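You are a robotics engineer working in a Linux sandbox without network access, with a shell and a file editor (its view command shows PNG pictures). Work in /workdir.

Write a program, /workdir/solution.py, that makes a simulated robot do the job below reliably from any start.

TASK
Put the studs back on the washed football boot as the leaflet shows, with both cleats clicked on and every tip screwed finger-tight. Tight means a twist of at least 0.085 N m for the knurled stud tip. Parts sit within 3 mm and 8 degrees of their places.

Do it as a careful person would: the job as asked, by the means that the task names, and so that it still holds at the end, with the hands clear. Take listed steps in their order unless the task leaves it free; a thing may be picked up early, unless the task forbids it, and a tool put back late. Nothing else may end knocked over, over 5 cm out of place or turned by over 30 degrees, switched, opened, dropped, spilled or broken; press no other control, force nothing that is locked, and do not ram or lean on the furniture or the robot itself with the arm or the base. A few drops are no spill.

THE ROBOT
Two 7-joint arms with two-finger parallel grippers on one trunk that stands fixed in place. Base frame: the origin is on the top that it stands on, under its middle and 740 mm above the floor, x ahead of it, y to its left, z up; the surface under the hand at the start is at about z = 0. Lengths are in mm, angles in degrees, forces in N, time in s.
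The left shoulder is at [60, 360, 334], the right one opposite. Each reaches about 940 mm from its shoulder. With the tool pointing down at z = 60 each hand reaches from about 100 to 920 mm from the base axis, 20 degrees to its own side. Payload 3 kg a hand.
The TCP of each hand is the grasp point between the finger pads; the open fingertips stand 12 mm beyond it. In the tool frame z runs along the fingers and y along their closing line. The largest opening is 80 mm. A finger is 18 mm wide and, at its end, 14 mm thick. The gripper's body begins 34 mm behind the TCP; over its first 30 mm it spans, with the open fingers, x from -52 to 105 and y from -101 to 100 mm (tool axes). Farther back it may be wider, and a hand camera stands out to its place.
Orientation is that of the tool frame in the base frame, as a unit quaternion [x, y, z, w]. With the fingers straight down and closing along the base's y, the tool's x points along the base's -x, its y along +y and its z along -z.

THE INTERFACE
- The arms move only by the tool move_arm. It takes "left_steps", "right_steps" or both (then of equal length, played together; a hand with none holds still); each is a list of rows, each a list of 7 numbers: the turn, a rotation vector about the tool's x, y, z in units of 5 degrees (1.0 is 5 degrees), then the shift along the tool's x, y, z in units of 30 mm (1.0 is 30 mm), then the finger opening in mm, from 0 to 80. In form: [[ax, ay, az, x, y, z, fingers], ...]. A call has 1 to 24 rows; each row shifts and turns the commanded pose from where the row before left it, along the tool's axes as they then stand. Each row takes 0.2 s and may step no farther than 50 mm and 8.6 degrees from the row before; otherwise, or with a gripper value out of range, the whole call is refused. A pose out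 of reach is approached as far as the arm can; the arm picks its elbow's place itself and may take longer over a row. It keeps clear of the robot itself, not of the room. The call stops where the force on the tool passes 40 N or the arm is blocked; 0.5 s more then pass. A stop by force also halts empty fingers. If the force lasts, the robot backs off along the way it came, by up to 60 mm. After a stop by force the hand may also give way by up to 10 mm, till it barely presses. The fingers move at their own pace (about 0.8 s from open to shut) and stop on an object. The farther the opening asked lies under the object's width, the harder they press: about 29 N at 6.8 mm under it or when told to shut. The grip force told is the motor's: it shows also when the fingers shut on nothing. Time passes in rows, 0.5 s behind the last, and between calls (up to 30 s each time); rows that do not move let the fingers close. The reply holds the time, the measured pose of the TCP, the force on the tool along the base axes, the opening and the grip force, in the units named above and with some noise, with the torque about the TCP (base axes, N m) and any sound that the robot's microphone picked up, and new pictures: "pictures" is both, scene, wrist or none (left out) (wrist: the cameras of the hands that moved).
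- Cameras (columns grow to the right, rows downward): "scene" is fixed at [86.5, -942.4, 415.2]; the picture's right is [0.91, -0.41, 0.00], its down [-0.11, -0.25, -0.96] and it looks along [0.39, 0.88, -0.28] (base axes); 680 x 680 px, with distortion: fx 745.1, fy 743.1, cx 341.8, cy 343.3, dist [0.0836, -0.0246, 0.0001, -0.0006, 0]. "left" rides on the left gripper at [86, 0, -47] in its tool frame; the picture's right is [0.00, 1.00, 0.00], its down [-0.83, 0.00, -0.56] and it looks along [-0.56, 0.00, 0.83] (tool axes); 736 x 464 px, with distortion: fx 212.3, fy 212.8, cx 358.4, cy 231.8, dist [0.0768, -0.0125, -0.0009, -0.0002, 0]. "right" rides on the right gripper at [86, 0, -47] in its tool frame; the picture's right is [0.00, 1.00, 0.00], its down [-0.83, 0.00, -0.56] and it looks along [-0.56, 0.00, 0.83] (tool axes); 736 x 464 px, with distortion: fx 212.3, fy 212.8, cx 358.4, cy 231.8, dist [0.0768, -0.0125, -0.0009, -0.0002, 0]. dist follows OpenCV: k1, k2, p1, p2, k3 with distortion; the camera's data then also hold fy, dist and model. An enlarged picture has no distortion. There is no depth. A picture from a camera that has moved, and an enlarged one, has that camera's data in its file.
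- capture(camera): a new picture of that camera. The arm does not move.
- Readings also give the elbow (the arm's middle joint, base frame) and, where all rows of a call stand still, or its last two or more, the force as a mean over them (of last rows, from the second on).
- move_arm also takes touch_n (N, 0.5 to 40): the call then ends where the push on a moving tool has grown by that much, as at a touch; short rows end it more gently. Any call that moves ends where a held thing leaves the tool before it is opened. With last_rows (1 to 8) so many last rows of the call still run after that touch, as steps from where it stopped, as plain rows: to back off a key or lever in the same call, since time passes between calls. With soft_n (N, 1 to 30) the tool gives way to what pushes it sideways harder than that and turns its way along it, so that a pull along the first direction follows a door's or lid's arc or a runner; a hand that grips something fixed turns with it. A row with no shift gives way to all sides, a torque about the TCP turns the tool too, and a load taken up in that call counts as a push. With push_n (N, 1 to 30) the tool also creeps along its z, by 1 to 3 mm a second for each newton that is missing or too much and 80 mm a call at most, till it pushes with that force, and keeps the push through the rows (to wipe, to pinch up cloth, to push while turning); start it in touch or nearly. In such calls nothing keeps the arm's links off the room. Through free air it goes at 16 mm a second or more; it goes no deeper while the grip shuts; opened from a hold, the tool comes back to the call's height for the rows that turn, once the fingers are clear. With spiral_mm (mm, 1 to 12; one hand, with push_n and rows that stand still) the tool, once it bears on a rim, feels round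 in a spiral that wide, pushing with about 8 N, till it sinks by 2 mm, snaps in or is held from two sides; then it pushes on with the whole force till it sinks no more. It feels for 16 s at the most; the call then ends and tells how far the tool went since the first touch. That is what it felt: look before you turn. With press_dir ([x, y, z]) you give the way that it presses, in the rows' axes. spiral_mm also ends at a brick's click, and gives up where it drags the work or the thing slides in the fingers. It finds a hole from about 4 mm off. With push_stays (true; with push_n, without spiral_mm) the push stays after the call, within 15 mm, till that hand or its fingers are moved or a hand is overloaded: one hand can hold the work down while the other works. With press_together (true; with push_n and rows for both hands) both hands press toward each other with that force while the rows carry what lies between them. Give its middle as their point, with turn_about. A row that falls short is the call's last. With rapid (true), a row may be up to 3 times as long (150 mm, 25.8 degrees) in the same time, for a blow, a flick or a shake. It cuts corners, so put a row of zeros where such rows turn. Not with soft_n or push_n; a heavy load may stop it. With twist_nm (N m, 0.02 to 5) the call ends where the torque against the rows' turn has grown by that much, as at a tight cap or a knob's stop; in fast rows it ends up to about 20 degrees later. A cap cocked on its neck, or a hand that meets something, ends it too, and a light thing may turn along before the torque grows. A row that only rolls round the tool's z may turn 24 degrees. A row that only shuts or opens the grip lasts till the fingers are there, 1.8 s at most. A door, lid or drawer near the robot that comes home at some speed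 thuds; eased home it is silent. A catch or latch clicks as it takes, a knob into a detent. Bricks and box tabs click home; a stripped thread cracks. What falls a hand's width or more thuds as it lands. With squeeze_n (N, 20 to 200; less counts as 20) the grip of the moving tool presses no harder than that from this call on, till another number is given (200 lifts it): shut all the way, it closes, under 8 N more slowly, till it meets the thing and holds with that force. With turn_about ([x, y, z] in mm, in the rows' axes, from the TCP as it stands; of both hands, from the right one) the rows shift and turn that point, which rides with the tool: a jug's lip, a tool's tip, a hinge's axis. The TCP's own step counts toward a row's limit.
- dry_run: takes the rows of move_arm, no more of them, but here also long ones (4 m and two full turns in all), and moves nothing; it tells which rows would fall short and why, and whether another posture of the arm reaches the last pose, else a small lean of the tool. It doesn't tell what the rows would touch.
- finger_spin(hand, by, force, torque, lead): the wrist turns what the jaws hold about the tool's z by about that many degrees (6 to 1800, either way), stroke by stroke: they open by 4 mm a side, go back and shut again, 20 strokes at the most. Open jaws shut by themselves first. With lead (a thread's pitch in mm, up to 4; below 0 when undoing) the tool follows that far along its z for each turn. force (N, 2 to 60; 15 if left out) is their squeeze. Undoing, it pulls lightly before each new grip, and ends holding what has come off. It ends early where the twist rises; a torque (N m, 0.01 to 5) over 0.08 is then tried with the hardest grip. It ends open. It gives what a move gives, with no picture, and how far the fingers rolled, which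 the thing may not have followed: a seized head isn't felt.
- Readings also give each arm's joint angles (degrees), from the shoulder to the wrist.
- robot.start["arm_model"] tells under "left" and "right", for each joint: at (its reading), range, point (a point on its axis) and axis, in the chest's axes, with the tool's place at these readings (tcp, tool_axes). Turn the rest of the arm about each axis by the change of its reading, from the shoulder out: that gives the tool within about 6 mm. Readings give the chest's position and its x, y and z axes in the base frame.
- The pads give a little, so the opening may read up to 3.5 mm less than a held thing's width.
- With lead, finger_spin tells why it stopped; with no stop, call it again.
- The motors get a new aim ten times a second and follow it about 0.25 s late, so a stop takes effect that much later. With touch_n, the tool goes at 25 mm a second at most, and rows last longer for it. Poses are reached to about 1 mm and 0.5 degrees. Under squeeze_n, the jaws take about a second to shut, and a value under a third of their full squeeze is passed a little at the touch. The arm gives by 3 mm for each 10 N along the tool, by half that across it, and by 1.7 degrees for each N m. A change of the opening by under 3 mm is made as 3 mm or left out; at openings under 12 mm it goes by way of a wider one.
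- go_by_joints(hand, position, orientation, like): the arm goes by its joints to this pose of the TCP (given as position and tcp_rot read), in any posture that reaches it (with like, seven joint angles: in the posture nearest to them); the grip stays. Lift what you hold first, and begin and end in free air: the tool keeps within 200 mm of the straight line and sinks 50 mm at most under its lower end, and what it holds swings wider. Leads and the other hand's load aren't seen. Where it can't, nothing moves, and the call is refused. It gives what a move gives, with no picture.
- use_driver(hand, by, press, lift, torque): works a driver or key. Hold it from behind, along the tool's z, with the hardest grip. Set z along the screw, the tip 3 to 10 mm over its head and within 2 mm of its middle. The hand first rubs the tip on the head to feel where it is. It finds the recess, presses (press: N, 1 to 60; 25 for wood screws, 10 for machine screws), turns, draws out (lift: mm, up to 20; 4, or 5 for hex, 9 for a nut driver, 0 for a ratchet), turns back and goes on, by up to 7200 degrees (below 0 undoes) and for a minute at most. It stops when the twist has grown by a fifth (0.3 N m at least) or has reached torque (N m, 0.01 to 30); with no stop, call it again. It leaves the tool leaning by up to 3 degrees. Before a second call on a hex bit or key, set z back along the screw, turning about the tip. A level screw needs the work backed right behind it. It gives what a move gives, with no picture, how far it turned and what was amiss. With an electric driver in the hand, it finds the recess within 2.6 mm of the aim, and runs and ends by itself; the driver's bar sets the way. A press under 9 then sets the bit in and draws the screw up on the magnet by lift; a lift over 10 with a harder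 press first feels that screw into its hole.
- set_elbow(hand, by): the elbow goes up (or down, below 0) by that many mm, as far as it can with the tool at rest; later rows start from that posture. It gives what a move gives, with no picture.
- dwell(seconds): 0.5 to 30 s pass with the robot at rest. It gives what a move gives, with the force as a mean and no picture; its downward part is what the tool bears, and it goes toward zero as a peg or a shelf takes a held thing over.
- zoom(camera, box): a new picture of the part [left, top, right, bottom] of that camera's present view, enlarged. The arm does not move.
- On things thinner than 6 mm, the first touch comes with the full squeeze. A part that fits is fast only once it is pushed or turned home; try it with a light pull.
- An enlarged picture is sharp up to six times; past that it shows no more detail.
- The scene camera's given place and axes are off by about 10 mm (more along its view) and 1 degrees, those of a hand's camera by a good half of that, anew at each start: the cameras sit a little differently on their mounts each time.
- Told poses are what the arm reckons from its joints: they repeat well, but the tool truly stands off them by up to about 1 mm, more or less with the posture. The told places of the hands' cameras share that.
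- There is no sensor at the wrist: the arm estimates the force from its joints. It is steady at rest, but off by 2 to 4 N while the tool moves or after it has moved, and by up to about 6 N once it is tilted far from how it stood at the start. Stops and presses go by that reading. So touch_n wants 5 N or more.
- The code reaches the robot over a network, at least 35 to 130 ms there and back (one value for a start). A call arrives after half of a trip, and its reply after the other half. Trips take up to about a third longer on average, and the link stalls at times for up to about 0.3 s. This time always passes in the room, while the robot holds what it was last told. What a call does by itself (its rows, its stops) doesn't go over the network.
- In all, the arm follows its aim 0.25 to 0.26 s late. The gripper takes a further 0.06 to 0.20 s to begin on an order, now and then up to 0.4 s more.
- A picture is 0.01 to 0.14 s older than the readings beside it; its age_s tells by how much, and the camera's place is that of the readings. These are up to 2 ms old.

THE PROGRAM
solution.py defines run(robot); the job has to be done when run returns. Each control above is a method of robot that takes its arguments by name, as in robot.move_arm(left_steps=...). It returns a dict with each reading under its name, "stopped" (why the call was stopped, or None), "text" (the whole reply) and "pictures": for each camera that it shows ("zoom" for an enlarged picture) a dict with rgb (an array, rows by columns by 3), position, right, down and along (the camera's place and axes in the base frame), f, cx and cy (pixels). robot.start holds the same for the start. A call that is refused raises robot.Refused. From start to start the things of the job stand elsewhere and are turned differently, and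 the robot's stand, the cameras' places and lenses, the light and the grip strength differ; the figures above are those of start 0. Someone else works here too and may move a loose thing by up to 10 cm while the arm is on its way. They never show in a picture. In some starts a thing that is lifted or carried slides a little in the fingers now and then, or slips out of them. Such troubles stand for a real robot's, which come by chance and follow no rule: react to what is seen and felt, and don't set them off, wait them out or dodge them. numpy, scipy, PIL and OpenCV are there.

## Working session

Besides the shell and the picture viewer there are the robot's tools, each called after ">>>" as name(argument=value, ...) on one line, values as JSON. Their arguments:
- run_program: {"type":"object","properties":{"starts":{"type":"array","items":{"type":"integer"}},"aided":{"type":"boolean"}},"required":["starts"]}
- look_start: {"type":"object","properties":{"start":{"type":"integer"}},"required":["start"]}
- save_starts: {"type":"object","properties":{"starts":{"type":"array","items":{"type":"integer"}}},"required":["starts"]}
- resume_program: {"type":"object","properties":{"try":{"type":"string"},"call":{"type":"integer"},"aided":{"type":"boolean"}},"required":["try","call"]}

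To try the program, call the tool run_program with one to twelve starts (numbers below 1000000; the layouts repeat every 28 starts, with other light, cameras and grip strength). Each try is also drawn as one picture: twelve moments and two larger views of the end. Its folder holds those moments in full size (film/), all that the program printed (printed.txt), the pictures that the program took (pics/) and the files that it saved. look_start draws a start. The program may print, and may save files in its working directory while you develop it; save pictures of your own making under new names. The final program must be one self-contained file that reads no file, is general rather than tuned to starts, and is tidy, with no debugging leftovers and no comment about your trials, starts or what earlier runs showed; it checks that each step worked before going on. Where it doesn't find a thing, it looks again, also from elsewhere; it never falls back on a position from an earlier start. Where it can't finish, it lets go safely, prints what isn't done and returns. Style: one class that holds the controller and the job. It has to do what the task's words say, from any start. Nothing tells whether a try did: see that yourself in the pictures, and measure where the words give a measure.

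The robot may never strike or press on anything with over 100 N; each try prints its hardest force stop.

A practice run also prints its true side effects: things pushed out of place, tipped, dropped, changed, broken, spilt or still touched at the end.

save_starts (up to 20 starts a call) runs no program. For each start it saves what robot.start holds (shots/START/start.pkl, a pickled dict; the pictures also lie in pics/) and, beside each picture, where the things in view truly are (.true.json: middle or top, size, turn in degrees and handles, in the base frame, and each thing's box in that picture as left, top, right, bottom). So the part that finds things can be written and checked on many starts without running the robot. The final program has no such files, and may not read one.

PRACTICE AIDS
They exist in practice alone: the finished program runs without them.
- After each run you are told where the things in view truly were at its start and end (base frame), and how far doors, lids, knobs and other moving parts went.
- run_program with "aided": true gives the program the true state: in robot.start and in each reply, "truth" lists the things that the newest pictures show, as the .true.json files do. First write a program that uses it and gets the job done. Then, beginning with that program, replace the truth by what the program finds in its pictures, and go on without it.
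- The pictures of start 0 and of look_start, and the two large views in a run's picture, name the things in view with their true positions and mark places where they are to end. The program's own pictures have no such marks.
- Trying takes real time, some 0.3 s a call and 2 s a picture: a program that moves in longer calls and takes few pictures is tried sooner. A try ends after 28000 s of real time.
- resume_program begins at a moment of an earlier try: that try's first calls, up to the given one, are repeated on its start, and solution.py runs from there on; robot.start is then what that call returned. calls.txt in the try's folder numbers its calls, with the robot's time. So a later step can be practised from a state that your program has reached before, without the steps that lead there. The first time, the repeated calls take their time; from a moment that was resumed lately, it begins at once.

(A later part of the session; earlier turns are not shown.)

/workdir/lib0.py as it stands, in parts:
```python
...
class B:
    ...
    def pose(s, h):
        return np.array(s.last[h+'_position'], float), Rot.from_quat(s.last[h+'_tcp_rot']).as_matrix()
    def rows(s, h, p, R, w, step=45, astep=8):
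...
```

```bash
cd /workdir; cut -c1-170 runs/008_start0/printed.txt | head -52
```

```text
go left [554.2 363.8 400. ] got [554.  364.1 399.9] ang 0.11 None F [0.6, -0.6, -0.8] w 80.0 t 0.9
go left [450 500 400] got [448.9 500.5 399.6] ang 0.28 None F [-0.3, 0.2, -1.2] w 80.0 t 2.2
go right [380 -50 330] got [379.8 -51.1 329.7] ang 0.16 None F [0.3, 0.0, 1.0] w 80.0 t 4.4
go right [297.6 -55.  214.2] got [297.5 -55.2 214.2] ang 0.16 None F [-2.1, -0.1, 1.0] w 80.0 t 5.8
[29.4, -18.3, 24.1, 156.3, 11.1, 41.1, 44.0]
go right [324.6 -55.  260. ] got [324.9 -55.  259.7] ang 0.6 None F [-2.5, 0.3, 0.6] w 80.0 t 9.0
go right [324.6 -55.  214.4] got [324.6 -54.8 214.4] ang 0.47 None F [-0.1, -0.4, 1.9] w 80.0 t 10.0
[27.6, -4.2, 14.7, 140.4, 20.0, 64.2, 30.1]
go right [293.6 -48.7 260. ] got [293.4 -47.9 260.6] ang 0.29 None F [0.9, -0.4, 1.6] w 80.0 t 14.1
go right [293.6 -48.7 239.3] got [293.9 -49.5 238.9] ang 0.39 None F [1.6, 1.2, 0.8] w 80.0 t 15.1
[34.7, -15.1, 18.8, 147.5, 4.1, 56.9, -9.7]
go right [291.8 -58.1 260. ] got [291.3 -57.9 259.8] ang 0.27 None F [-0.5, -0.3, -0.7] w 80.0 t 19.2
go right [291.8 -58.1 230.8] got [292.4 -58.1 231.2] ang 0.41 None F [-1.1, 1.8, -1.7] w 80.0 t 19.9
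[44.5, -20.5, 8.5, 156.8, 4.0, 43.2, -70.4]
go right [264.7 -55.  260. ] got [263.8 -54.4 259.9] ang 0.26 None F [2.0, 0.4, -0.3] w 80.0 t 24.1
go right [264.7 -55.  209.9] got [264.8 -55.4 209.6] ang 0.48 None F [0.0, -1.1, -0.2] w 80.0 t 25.0
[50.2, -22.9, 9.3, 165.0, -17.3, 31.0, -106.5]
go right [299.9 -66.8 260. ] got [299.5 -66.7 261. ] ang 0.35 None F [0.7, -1.0, 0.3] w 80.0 t 31.8
go right [299.9 -66.8 221. ] got [298.6 -65.7 231.1] ang 0.35 None F [0.5, 1.1, 0.9] w 80.0 t 33.3
[129.3, -98.7, -74.4, 150.7, -75.7, 96.7, -208.8]
go right [330 -50 260] got [299.1 -64.9 231.1] ang 51.13 None F [0.5, 1.2, 1.0] w 80.0 t 36.0
S (0, 0, 0) [299.1, -64.9, 231.1] [0.423, 0.902, 0.036, -0.077] 36.8
S (0, 0, 0) [299.1, -64.9, 231.1] [0.423, 0.902, 0.036, -0.077] 37.5
S (0.3, 0, 0) [298.0, -64.5, 231.0] [0.423, 0.902, 0.036, -0.077] 38.3
S (0.3, 0, 0) [298.1, -64.5, 231.0] [0.423, 0.902, 0.036, -0.077] 39.2
S (0.3, 0, 0) [298.1, -64.5, 231.0] [0.423, 0.902, 0.036, -0.077] 40.0
S (0, 0.3, 0) [298.1, -64.5, 231.0] [0.423, 0.902, 0.036, -0.077] 40.8
S (0, 0.3, 0) [298.4, -63.6, 231.1] [0.423, 0.902, 0.036, -0.077] 41.5
S (0, 0, 0) [298.4, -63.6, 231.1] [0.423, 0.902, 0.036, -0.077] 42.3
S (0, 0, 1) [298.4, -63.7, 230.0] [0.423, 0.902, 0.036, -0.077] 43.1
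S (0, 0, 1) [298.4, -63.7, 228.9] [0.423, 0.902, 0.036, -0.077] 43.9
S (0, 0, 5) [297.1, -63.1, 224.2] [0.423, 0.902, 0.036, -0.077] 44.6
S (0, 0, 5) [297.0, -61.9, 219.4] [0.423, 0.902, 0.036, -0.077] 45.4
S (0, 0, 0) [296.9, -62.1, 219.5] [0.423, 0.902, 0.036, -0.077] 46.2
S (0, 0, 0) [297.0, -62.1, 219.5] [0.423, 0.902, 0.036, -0.077] 47.0
S dwell [297.0, -62.1, 219.5]
go right [297.  -62.1 400. ] got [295.9 -61.4 222.5] ang 50.39 None F [0.0, -0.9, -0.1] w 80.0 t 50.3
go right [ 400 -520  420] got [295.1 -63.4 223.5] ang 50.42 None F [0.3, -0.8, -0.5] w 80.0 t 51.1
go left [380 -50 330] got [394.4  25.  341. ] ang 1.43 stopped in row 13 (left hand): the force on the tool passed its limit at 50 N (the readings are from after the stop
go left [297.6 -55.  214.2] got [388.9  19.  330.2] ang 2.87 stopped in row 2 (left hand): the force on the tool passed its limit at 50 N (the readings are from after the
[12.8, -15.3, 31.8, 133.5, 8.9, 58.9, 41.8]
go left [307.3 -84.9 260. ] got [386.8  10.4 328.8] ang 60.2 None F [20.9, 22.3, 15.3] w 76.2 t 58.2
go left [307.3 -84.9 214.4] got [386.8  10.4 328.8] ang 60.16 None F [20.7, 22.3, 15.4] w 76.2 t 59.1
[13.5, -12.5, 31.7, 130.7, 8.2, 61.9, 36.5]
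go left [286.4 -61.3 260. ] got [386.7  10.5 328.8] ang 116.13 None F [20.7, 22.4, 15.4] w 76.2 t 61.8
go left [286.4 -61.3 239.3] got [386.7  10.5 328.8] ang 116.13 None F [20.7, 22.4, 15.5] w 76.2 t 62.7
[13.5, -12.5, 31.7, 130.7, 8.2, 61.9, 36.5]
go left [293.1 -53.2 260. ] got [386.7  10.4 328.8] ang 145.99 None F [20.7, 22.4, 15.4] w 76.2 t 65.4
go left [293.1 -53.2 230.8] got [386.7  10.5 328.8] ang 145.99 None F [20.7, 22.4, 15.4] w 76.2 t 66.3
[13.5, -12.5, 31.7, 130.7, 8.2, 61.9, 36.5]
go left [306.2 -35.7 260. ] got [383.5   9.  324.5] ang 52.07 stopped in row 2 (left hand): the force on the tool passed its limit at 50 N (the readings are from after th
go left [306.2 -35.7 209.9] got [371.1   2.9 307.9] ang 36.91 stopped in row 4 (right hand): the force on the tool passed its limit at 50 N (the readings are from after t
```

```bash
cd /workdir
python3 - <<'EOF'
import pickle, cv2, numpy as np
D=pickle.load(open('runs/008_start0/calib.pkl','rb'))
rows=[]
for h,st,pic,zs in D[:6]:
    r=[np.zeros((160,200,3),'uint8') for _ in range(8)]
    for j,z in zs: r[j]=cv2.resize(z['rgb'][50:410,143:593,::-1],(200,160),interpolation=cv2.INTER_AREA)
    rows.append(np.hstack(r))
cv2.imwrite('v/a.png',np.vstack(rows))
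EOF
```

```text
(no output)
```

View /workdir/v/a.png

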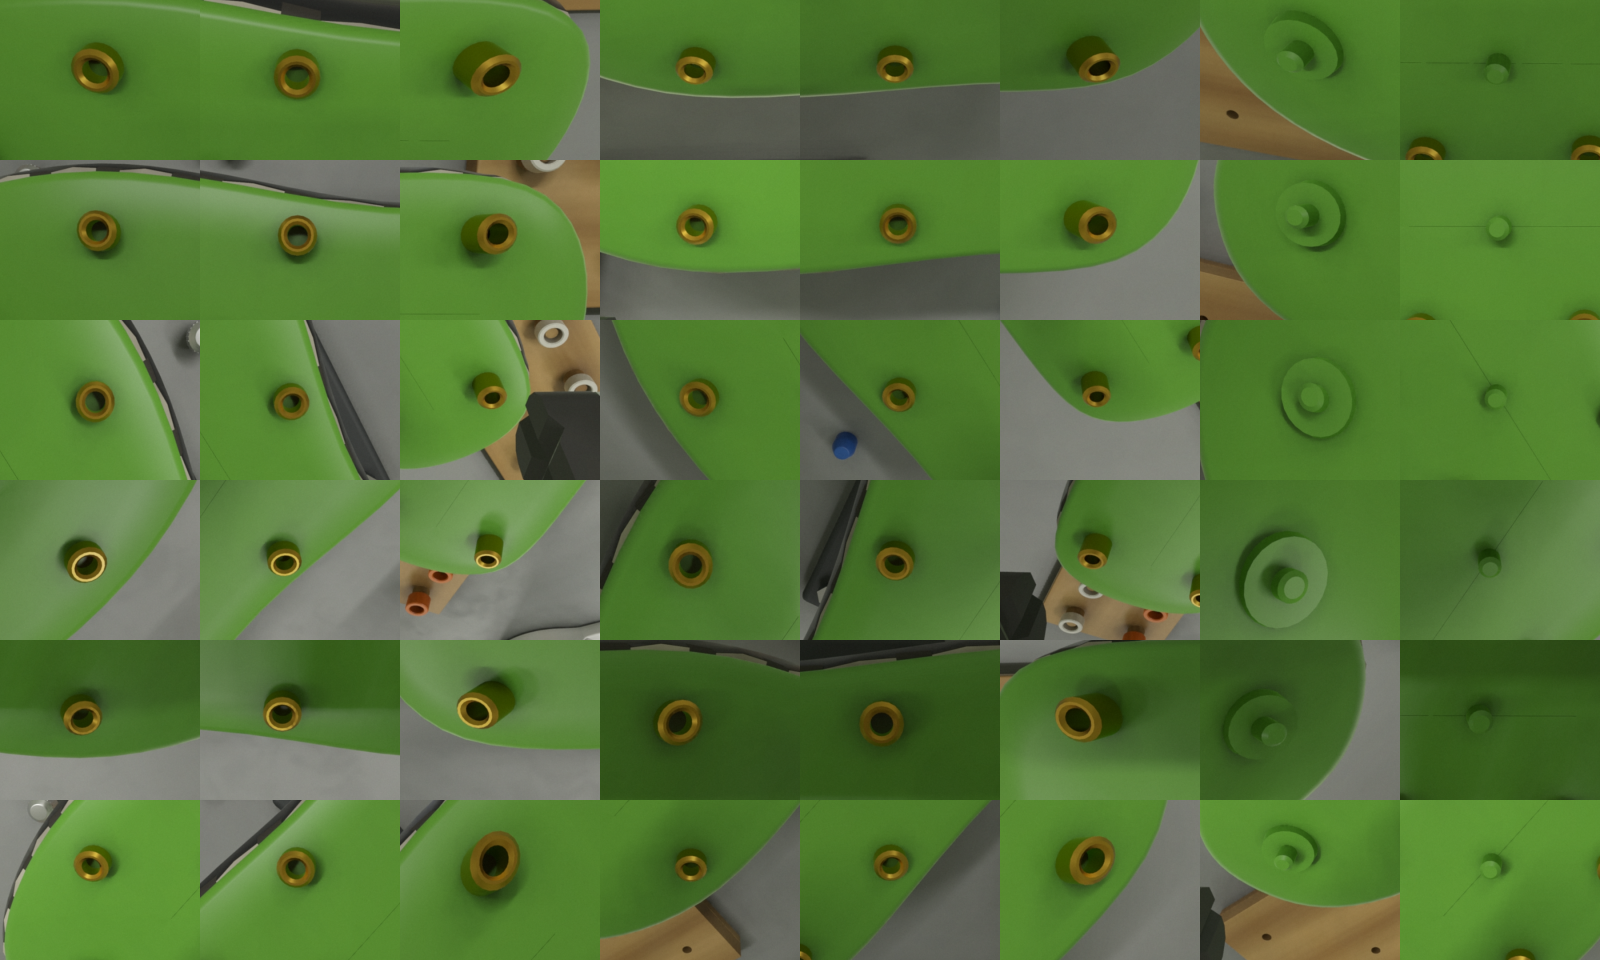

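```bash
cd /workdir; cat > ba0.py <<'EOF'
import pickle, cv2, numpy as np
from lib0 import *
from scipy.optimize import least_squares
D=pickle.load(open('runs/008_start0/calib.pkl','rb'))[:6]
F=np.array([[260,-103,145],[260,-57,145],[268,40,150],[320,-103,145],[320,-57,145],[312,40,150],[290,-145,145],[290,-80,145]],float)
def cam(pic,x):
    R=np.array([pic['right'],pic['down'],pic['along']]).T
    U,_,V=np.linalg.svd(R); R=U@V
    return pic['position']+R@x[:3], R@Rot.from_rotvec(np.radians(x[3:6])).as_matrix()
def pr(pic,x,P):
    p,R=cam(pic,x); d=(P-p)@R
    return np.stack([pic['cx']+pic['f']*d[...,0]/d[...,2],pic['cy']+pic['f']*d[...,1]/d[...,2]],-1)
def patch(pic,x,P,half,res=0.1):
    a=np.arange(-half,half+res/2,res); X,Y=np.meshgrid(a,a)
    uv=pr(pic,x,P+np.stack([X,Y,0*X],-1)).astype('f')
    return cv2.remap(pic['rgb'].astype('f'),uv[...,0],uv[...,1],cv2.INTER_LINEAR)
def ring(pic,x,P,half):
    im=patch(pic,x,P,half); f=np.clip((im[...,0]-im[...,1])/(im[...,0]+im[...,1]+10),0.02,0.10)
    a=np.arange(-70,71)*0.1; r=np.hypot(*np.meshgrid(a,a)); T=np.clip((1.0-abs(r-3.95))/0.3+.5,0,1).astype('f')
    c=cv2.matchTemplate(f,T,cv2.TM_CCOEFF_NORMED); _,m,_,(j,i)=cv2.minMaxLoc(c)
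    s=lambda a,b,c_:0.5*(a-c_)/(a-2*b+c_)
    n=(c.shape[0]-1)/2
    return P+np.array([j+s(*c[i,j-1:j+2])-n,i+s(*c[i-1:i+2,j])-n,0])*0.1,m
x=np.zeros(6)
for it in range(3):
    obs=[]
    for k,(h,st,pic,zs) in enumerate(D):
        for j,z in zs:
            if j<6:
                Q,m=ring(z,x,F[j],22 if it==0 else 10); obs.append((k,j,z,pr(z,x,Q),m))
    def res(v):
        G=v[6:24].reshape(6,3); E=v[24:].reshape(-1,6)
        r=[(pr(z,v[:6]+E[k],G[j])-uv)/z['f']*150/0.05 for k,j,z,uv,m in obs]
        return np.concatenate(r+[(E/[.3,.3,.3,.05,.05,.05]).ravel()])
    s=least_squares(res,np.r_[x,F[:6].ravel(),np.zeros(36)],loss='soft_l1'); x=s.x[:6]; F[:6]=s.x[6:24].reshape(6,3); E=s.x[24:].reshape(-1,6)
    print(x.round(2),'rms',np.sqrt(np.mean(s.fun[:len(obs)*2]**2))*0.05,np.round([o[4] for o in obs],2).min())
print(F[:6].round(2)); print(E.round(2))
rows=[]
F[6:,2]=F[0,2]
for k,(h,st,pic,zs) in enumerate(D):
    r=[np.zeros((201,201,3),'uint8') for _ in range(4)]
    for j,z in zs:
        if j in (0,2,6,7):
            im=np.clip(patch(z,x+E[k],F[j],10)*1.5,0,255).astype('uint8')[...,::-1].copy(); im[100,::3]=255; im[::3,100]=255; r[[0,2,6,7].index(j)]=im
    rows.append(np.vstack(r))
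cv2.imwrite('v/a.png',np.hstack(rows))
pickle.dump((x,E,F),open('ba0.pkl','wb'))
EOF
python3 ba0.py
```

```text
[ 1.94  2.38  0.16  0.14  0.31 -0.13] rms 0.01590363964489951 0.73
[ 1.95  2.35  0.12  0.13  0.31 -0.13] rms 0.015703894959156608 0.74
[ 1.95  2.35  0.13  0.13  0.3  -0.13] rms 0.015536343089197236 0.74
[[ 259.79  -99.88  146.41]
 [ 260.91  -54.86  146.66]
 [ 268.21   41.05  150.06]
 [ 317.88 -100.04  146.18]
 [ 317.02  -55.03  146.36]
 [ 310.27   40.96  149.91]]
[[ 0.14 -0.14 -0.05 -0.    0.01 -0.01]
 [-0.08  0.04 -0.11 -0.02  0.01 -0.  ]
 [ 0.13 -0.03 -0.2   0.    0.   -0.01]
 [-0.15  0.03  0.18  0.01  0.02 -0.  ]
 [-0.01 -0.08 -0.02  0.   -0.01 -0.01]
 [-0.03  0.21  0.22  0.01 -0.04  0.06]]
```

View /workdir/v/a.png

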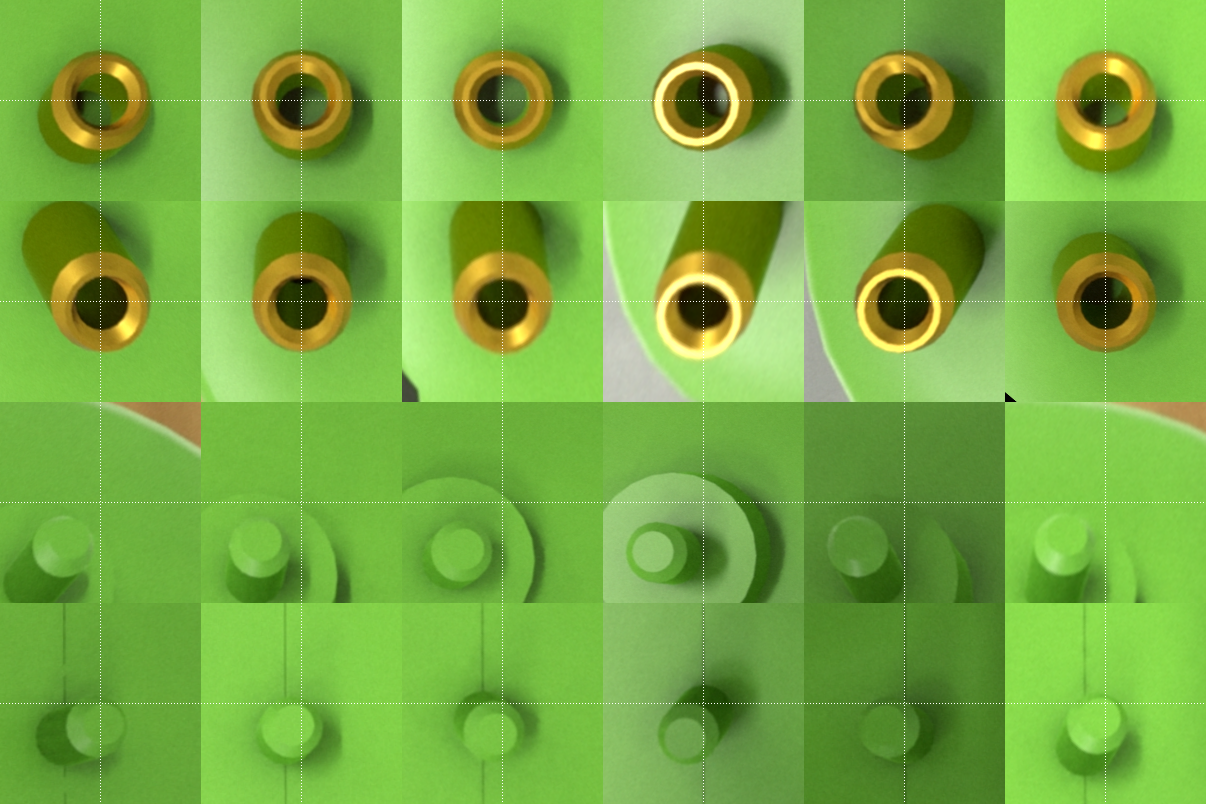

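```bash
cd /workdir
cat > meas.py <<'EOF'
import pickle, cv2, numpy as np
from lib0 import *
def rect(pic,o,U,V,ur,vr,sc,x=np.zeros(6),step=20,gain=1.5):
    R=np.array([pic['right'],pic['down'],pic['along']]).T
    p=pic['position']+R@x[:3]; R=R@Rot.from_rotvec(np.radians(x[3:6])).as_matrix()
    A,Z=np.meshgrid(np.arange(ur[0],ur[1],1/sc),np.arange(vr[0],vr[1],1/sc))
    d=(np.array(o)+A[...,None]*np.array(U)+Z[...,None]*np.array(V)-p)@R
    a=d[...,0]/d[...,2]; b=d[...,1]/d[...,2]; k=pic.get('dist',[0,0]); r2=a*a+b*b; g=1+k[0]*r2+k[1]*r2*r2
    u=np.where((d[...,2]>0)&(r2<4),pic['cx']+pic['f']*a*g,-9); v=pic['cy']+pic.get('fy',pic['f'])*b*g
    im=np.clip(cv2.remap(pic['rgb'][...,::-1],u.astype('f'),v.astype('f'),cv2.INTER_CUBIC)*gain,0,255).astype('uint8')
    for t in range(int(np.ceil(ur[0]/step))*step,ur[1],step):
        c=int((t-ur[0])*sc); im[::4,c]=(0,255,255); cv2.putText(im,str(t),(c-10,12),0,0.33,(0,0,255),1)
    for t in range(int(np.ceil(vr[0]/step))*step,vr[1],step):
        c=int((t-vr[0])*sc); im[c,::4]=(0,255,255); cv2.putText(im,str(t),(0,c),0,0.33,(0,0,255),1)
    return im
L=lambda f:pickle.load(open(f,'rb'))
if __name__=='__main__':
    x,E,F=L('ba0.pkl'); D=L('runs/008_start0/calib.pkl')
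    a=rect(D[1][2],[289,-50,138],[0,1,0],[1,0,0],(-150,150),(-70,70),2.4,x)
    b=rect(L('runs/007_start0/b10.pkl'),[289,-50,0],[0,1,0],[0,0,1],(-150,150),(0,170),2.4)
    c=rect(L('runs/005_start0/col.pkl'),[289,-50,8],[0,1,0],[1,0,0],(-150,150),(-70,70),2.4)
    d=rect(L('runs/007_start0/b06.pkl'),[289,-50,0],[0,1,0],[0,0,1],(-150,150),(0,170),2.4)
    e=rect(L('runs/007_start0/b10.pkl'),[289,-50,8],[0,1,0],[1,0,0],(-150,150),(-70,70),2.4)
    f=rect(L('runs/007_start0/b02.pkl'),[289,-50,138],[0,1,0],[1,0,0],(-150,150),(-70,70),2.4)
    cv2.imwrite('v/a.png',np.hstack([np.vstack([a,b,e]),np.vstack([f,d,c])]))
EOF
python3 meas.py
```

```text
(no output)
```

View /workdir/v/a.png

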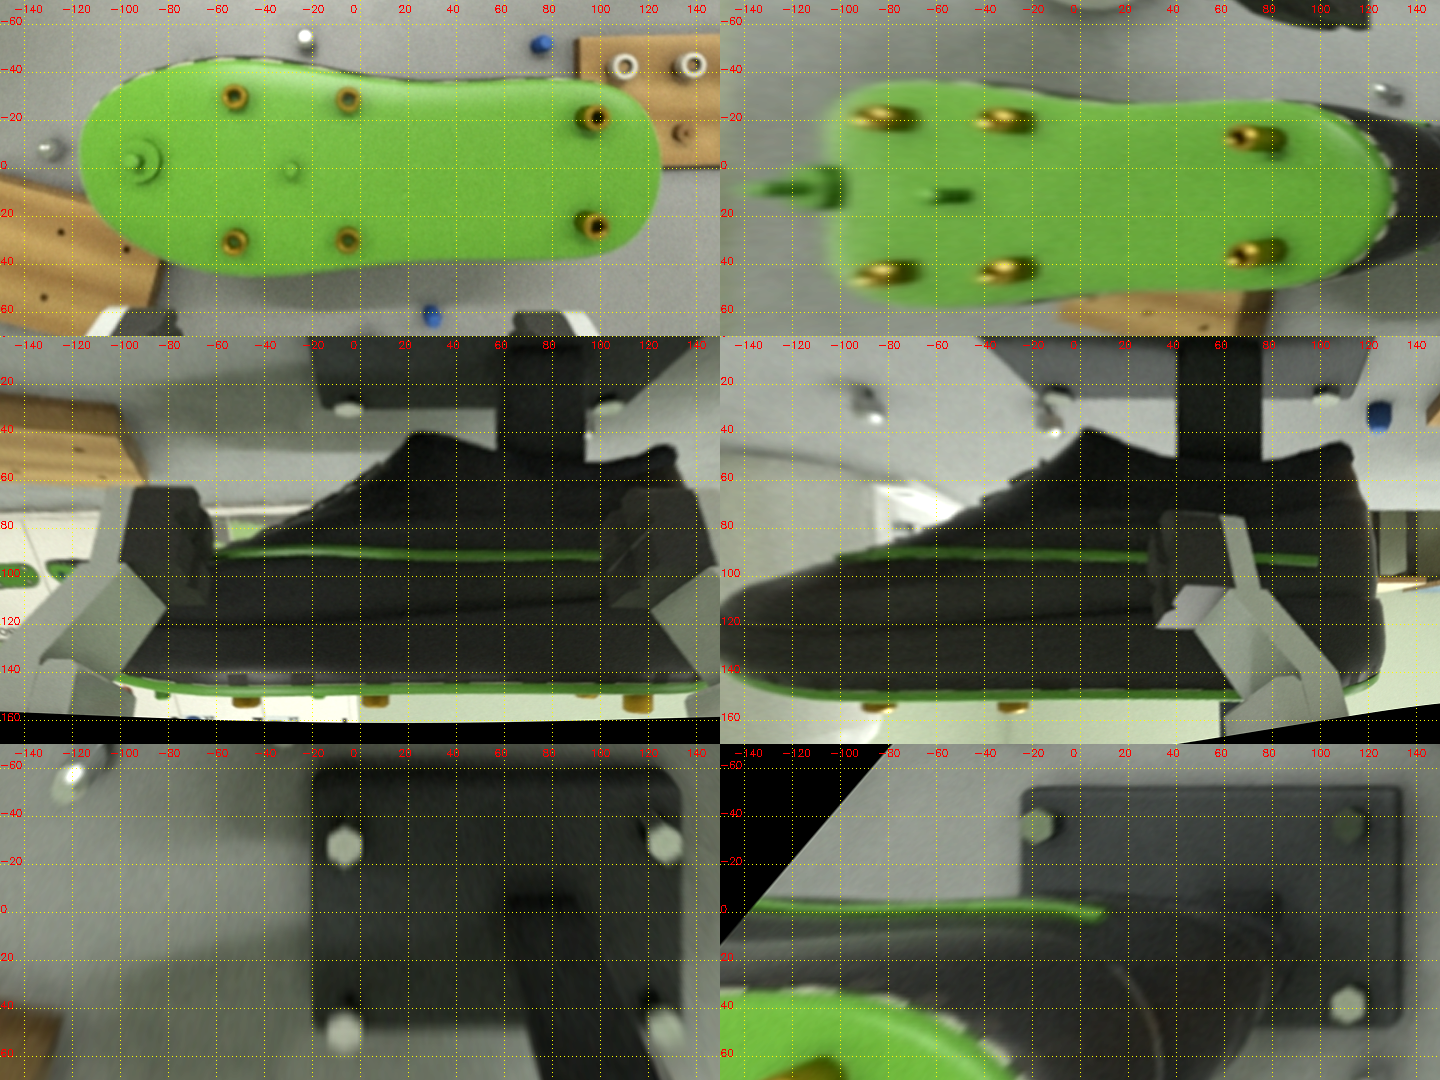

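```bash
cd /workdir
python3 - <<'EOF'
from meas import *
S=lambda s:L(f'shots/{s}/start.pkl')['pictures']['scene']
a=rect(S(2),[0,0,0],[1,0,0],[0,0,-1],(-300,200),(-600,20),0.9,step=50)
b=rect(L('runs/007_start0/b03.pkl'),[0,0,0],[1,0,0],[0,0,-1],(-300,200),(-600,20),0.9,step=50)
c=rect(L('runs/007_start0/b08.pkl'),[0,0,0],[1,0,0],[0,0,-1],(-300,200),(-600,20),0.9,step=50)
d=rect(S(4),[0,0,0],[0,-1,0],[-1,0,0],(-900,900),(-850,200),0.4,step=100)
e=rect(S(14),[0,0,0],[0,-1,0],[-1,0,0],(-787,788),(-850,200),0.4,step=100)
cv2.imwrite('v/a.png',np.vstack([np.hstack([a,b,c]),np.hstack([d,e])]))
EOF
```

```text
(no output)
```

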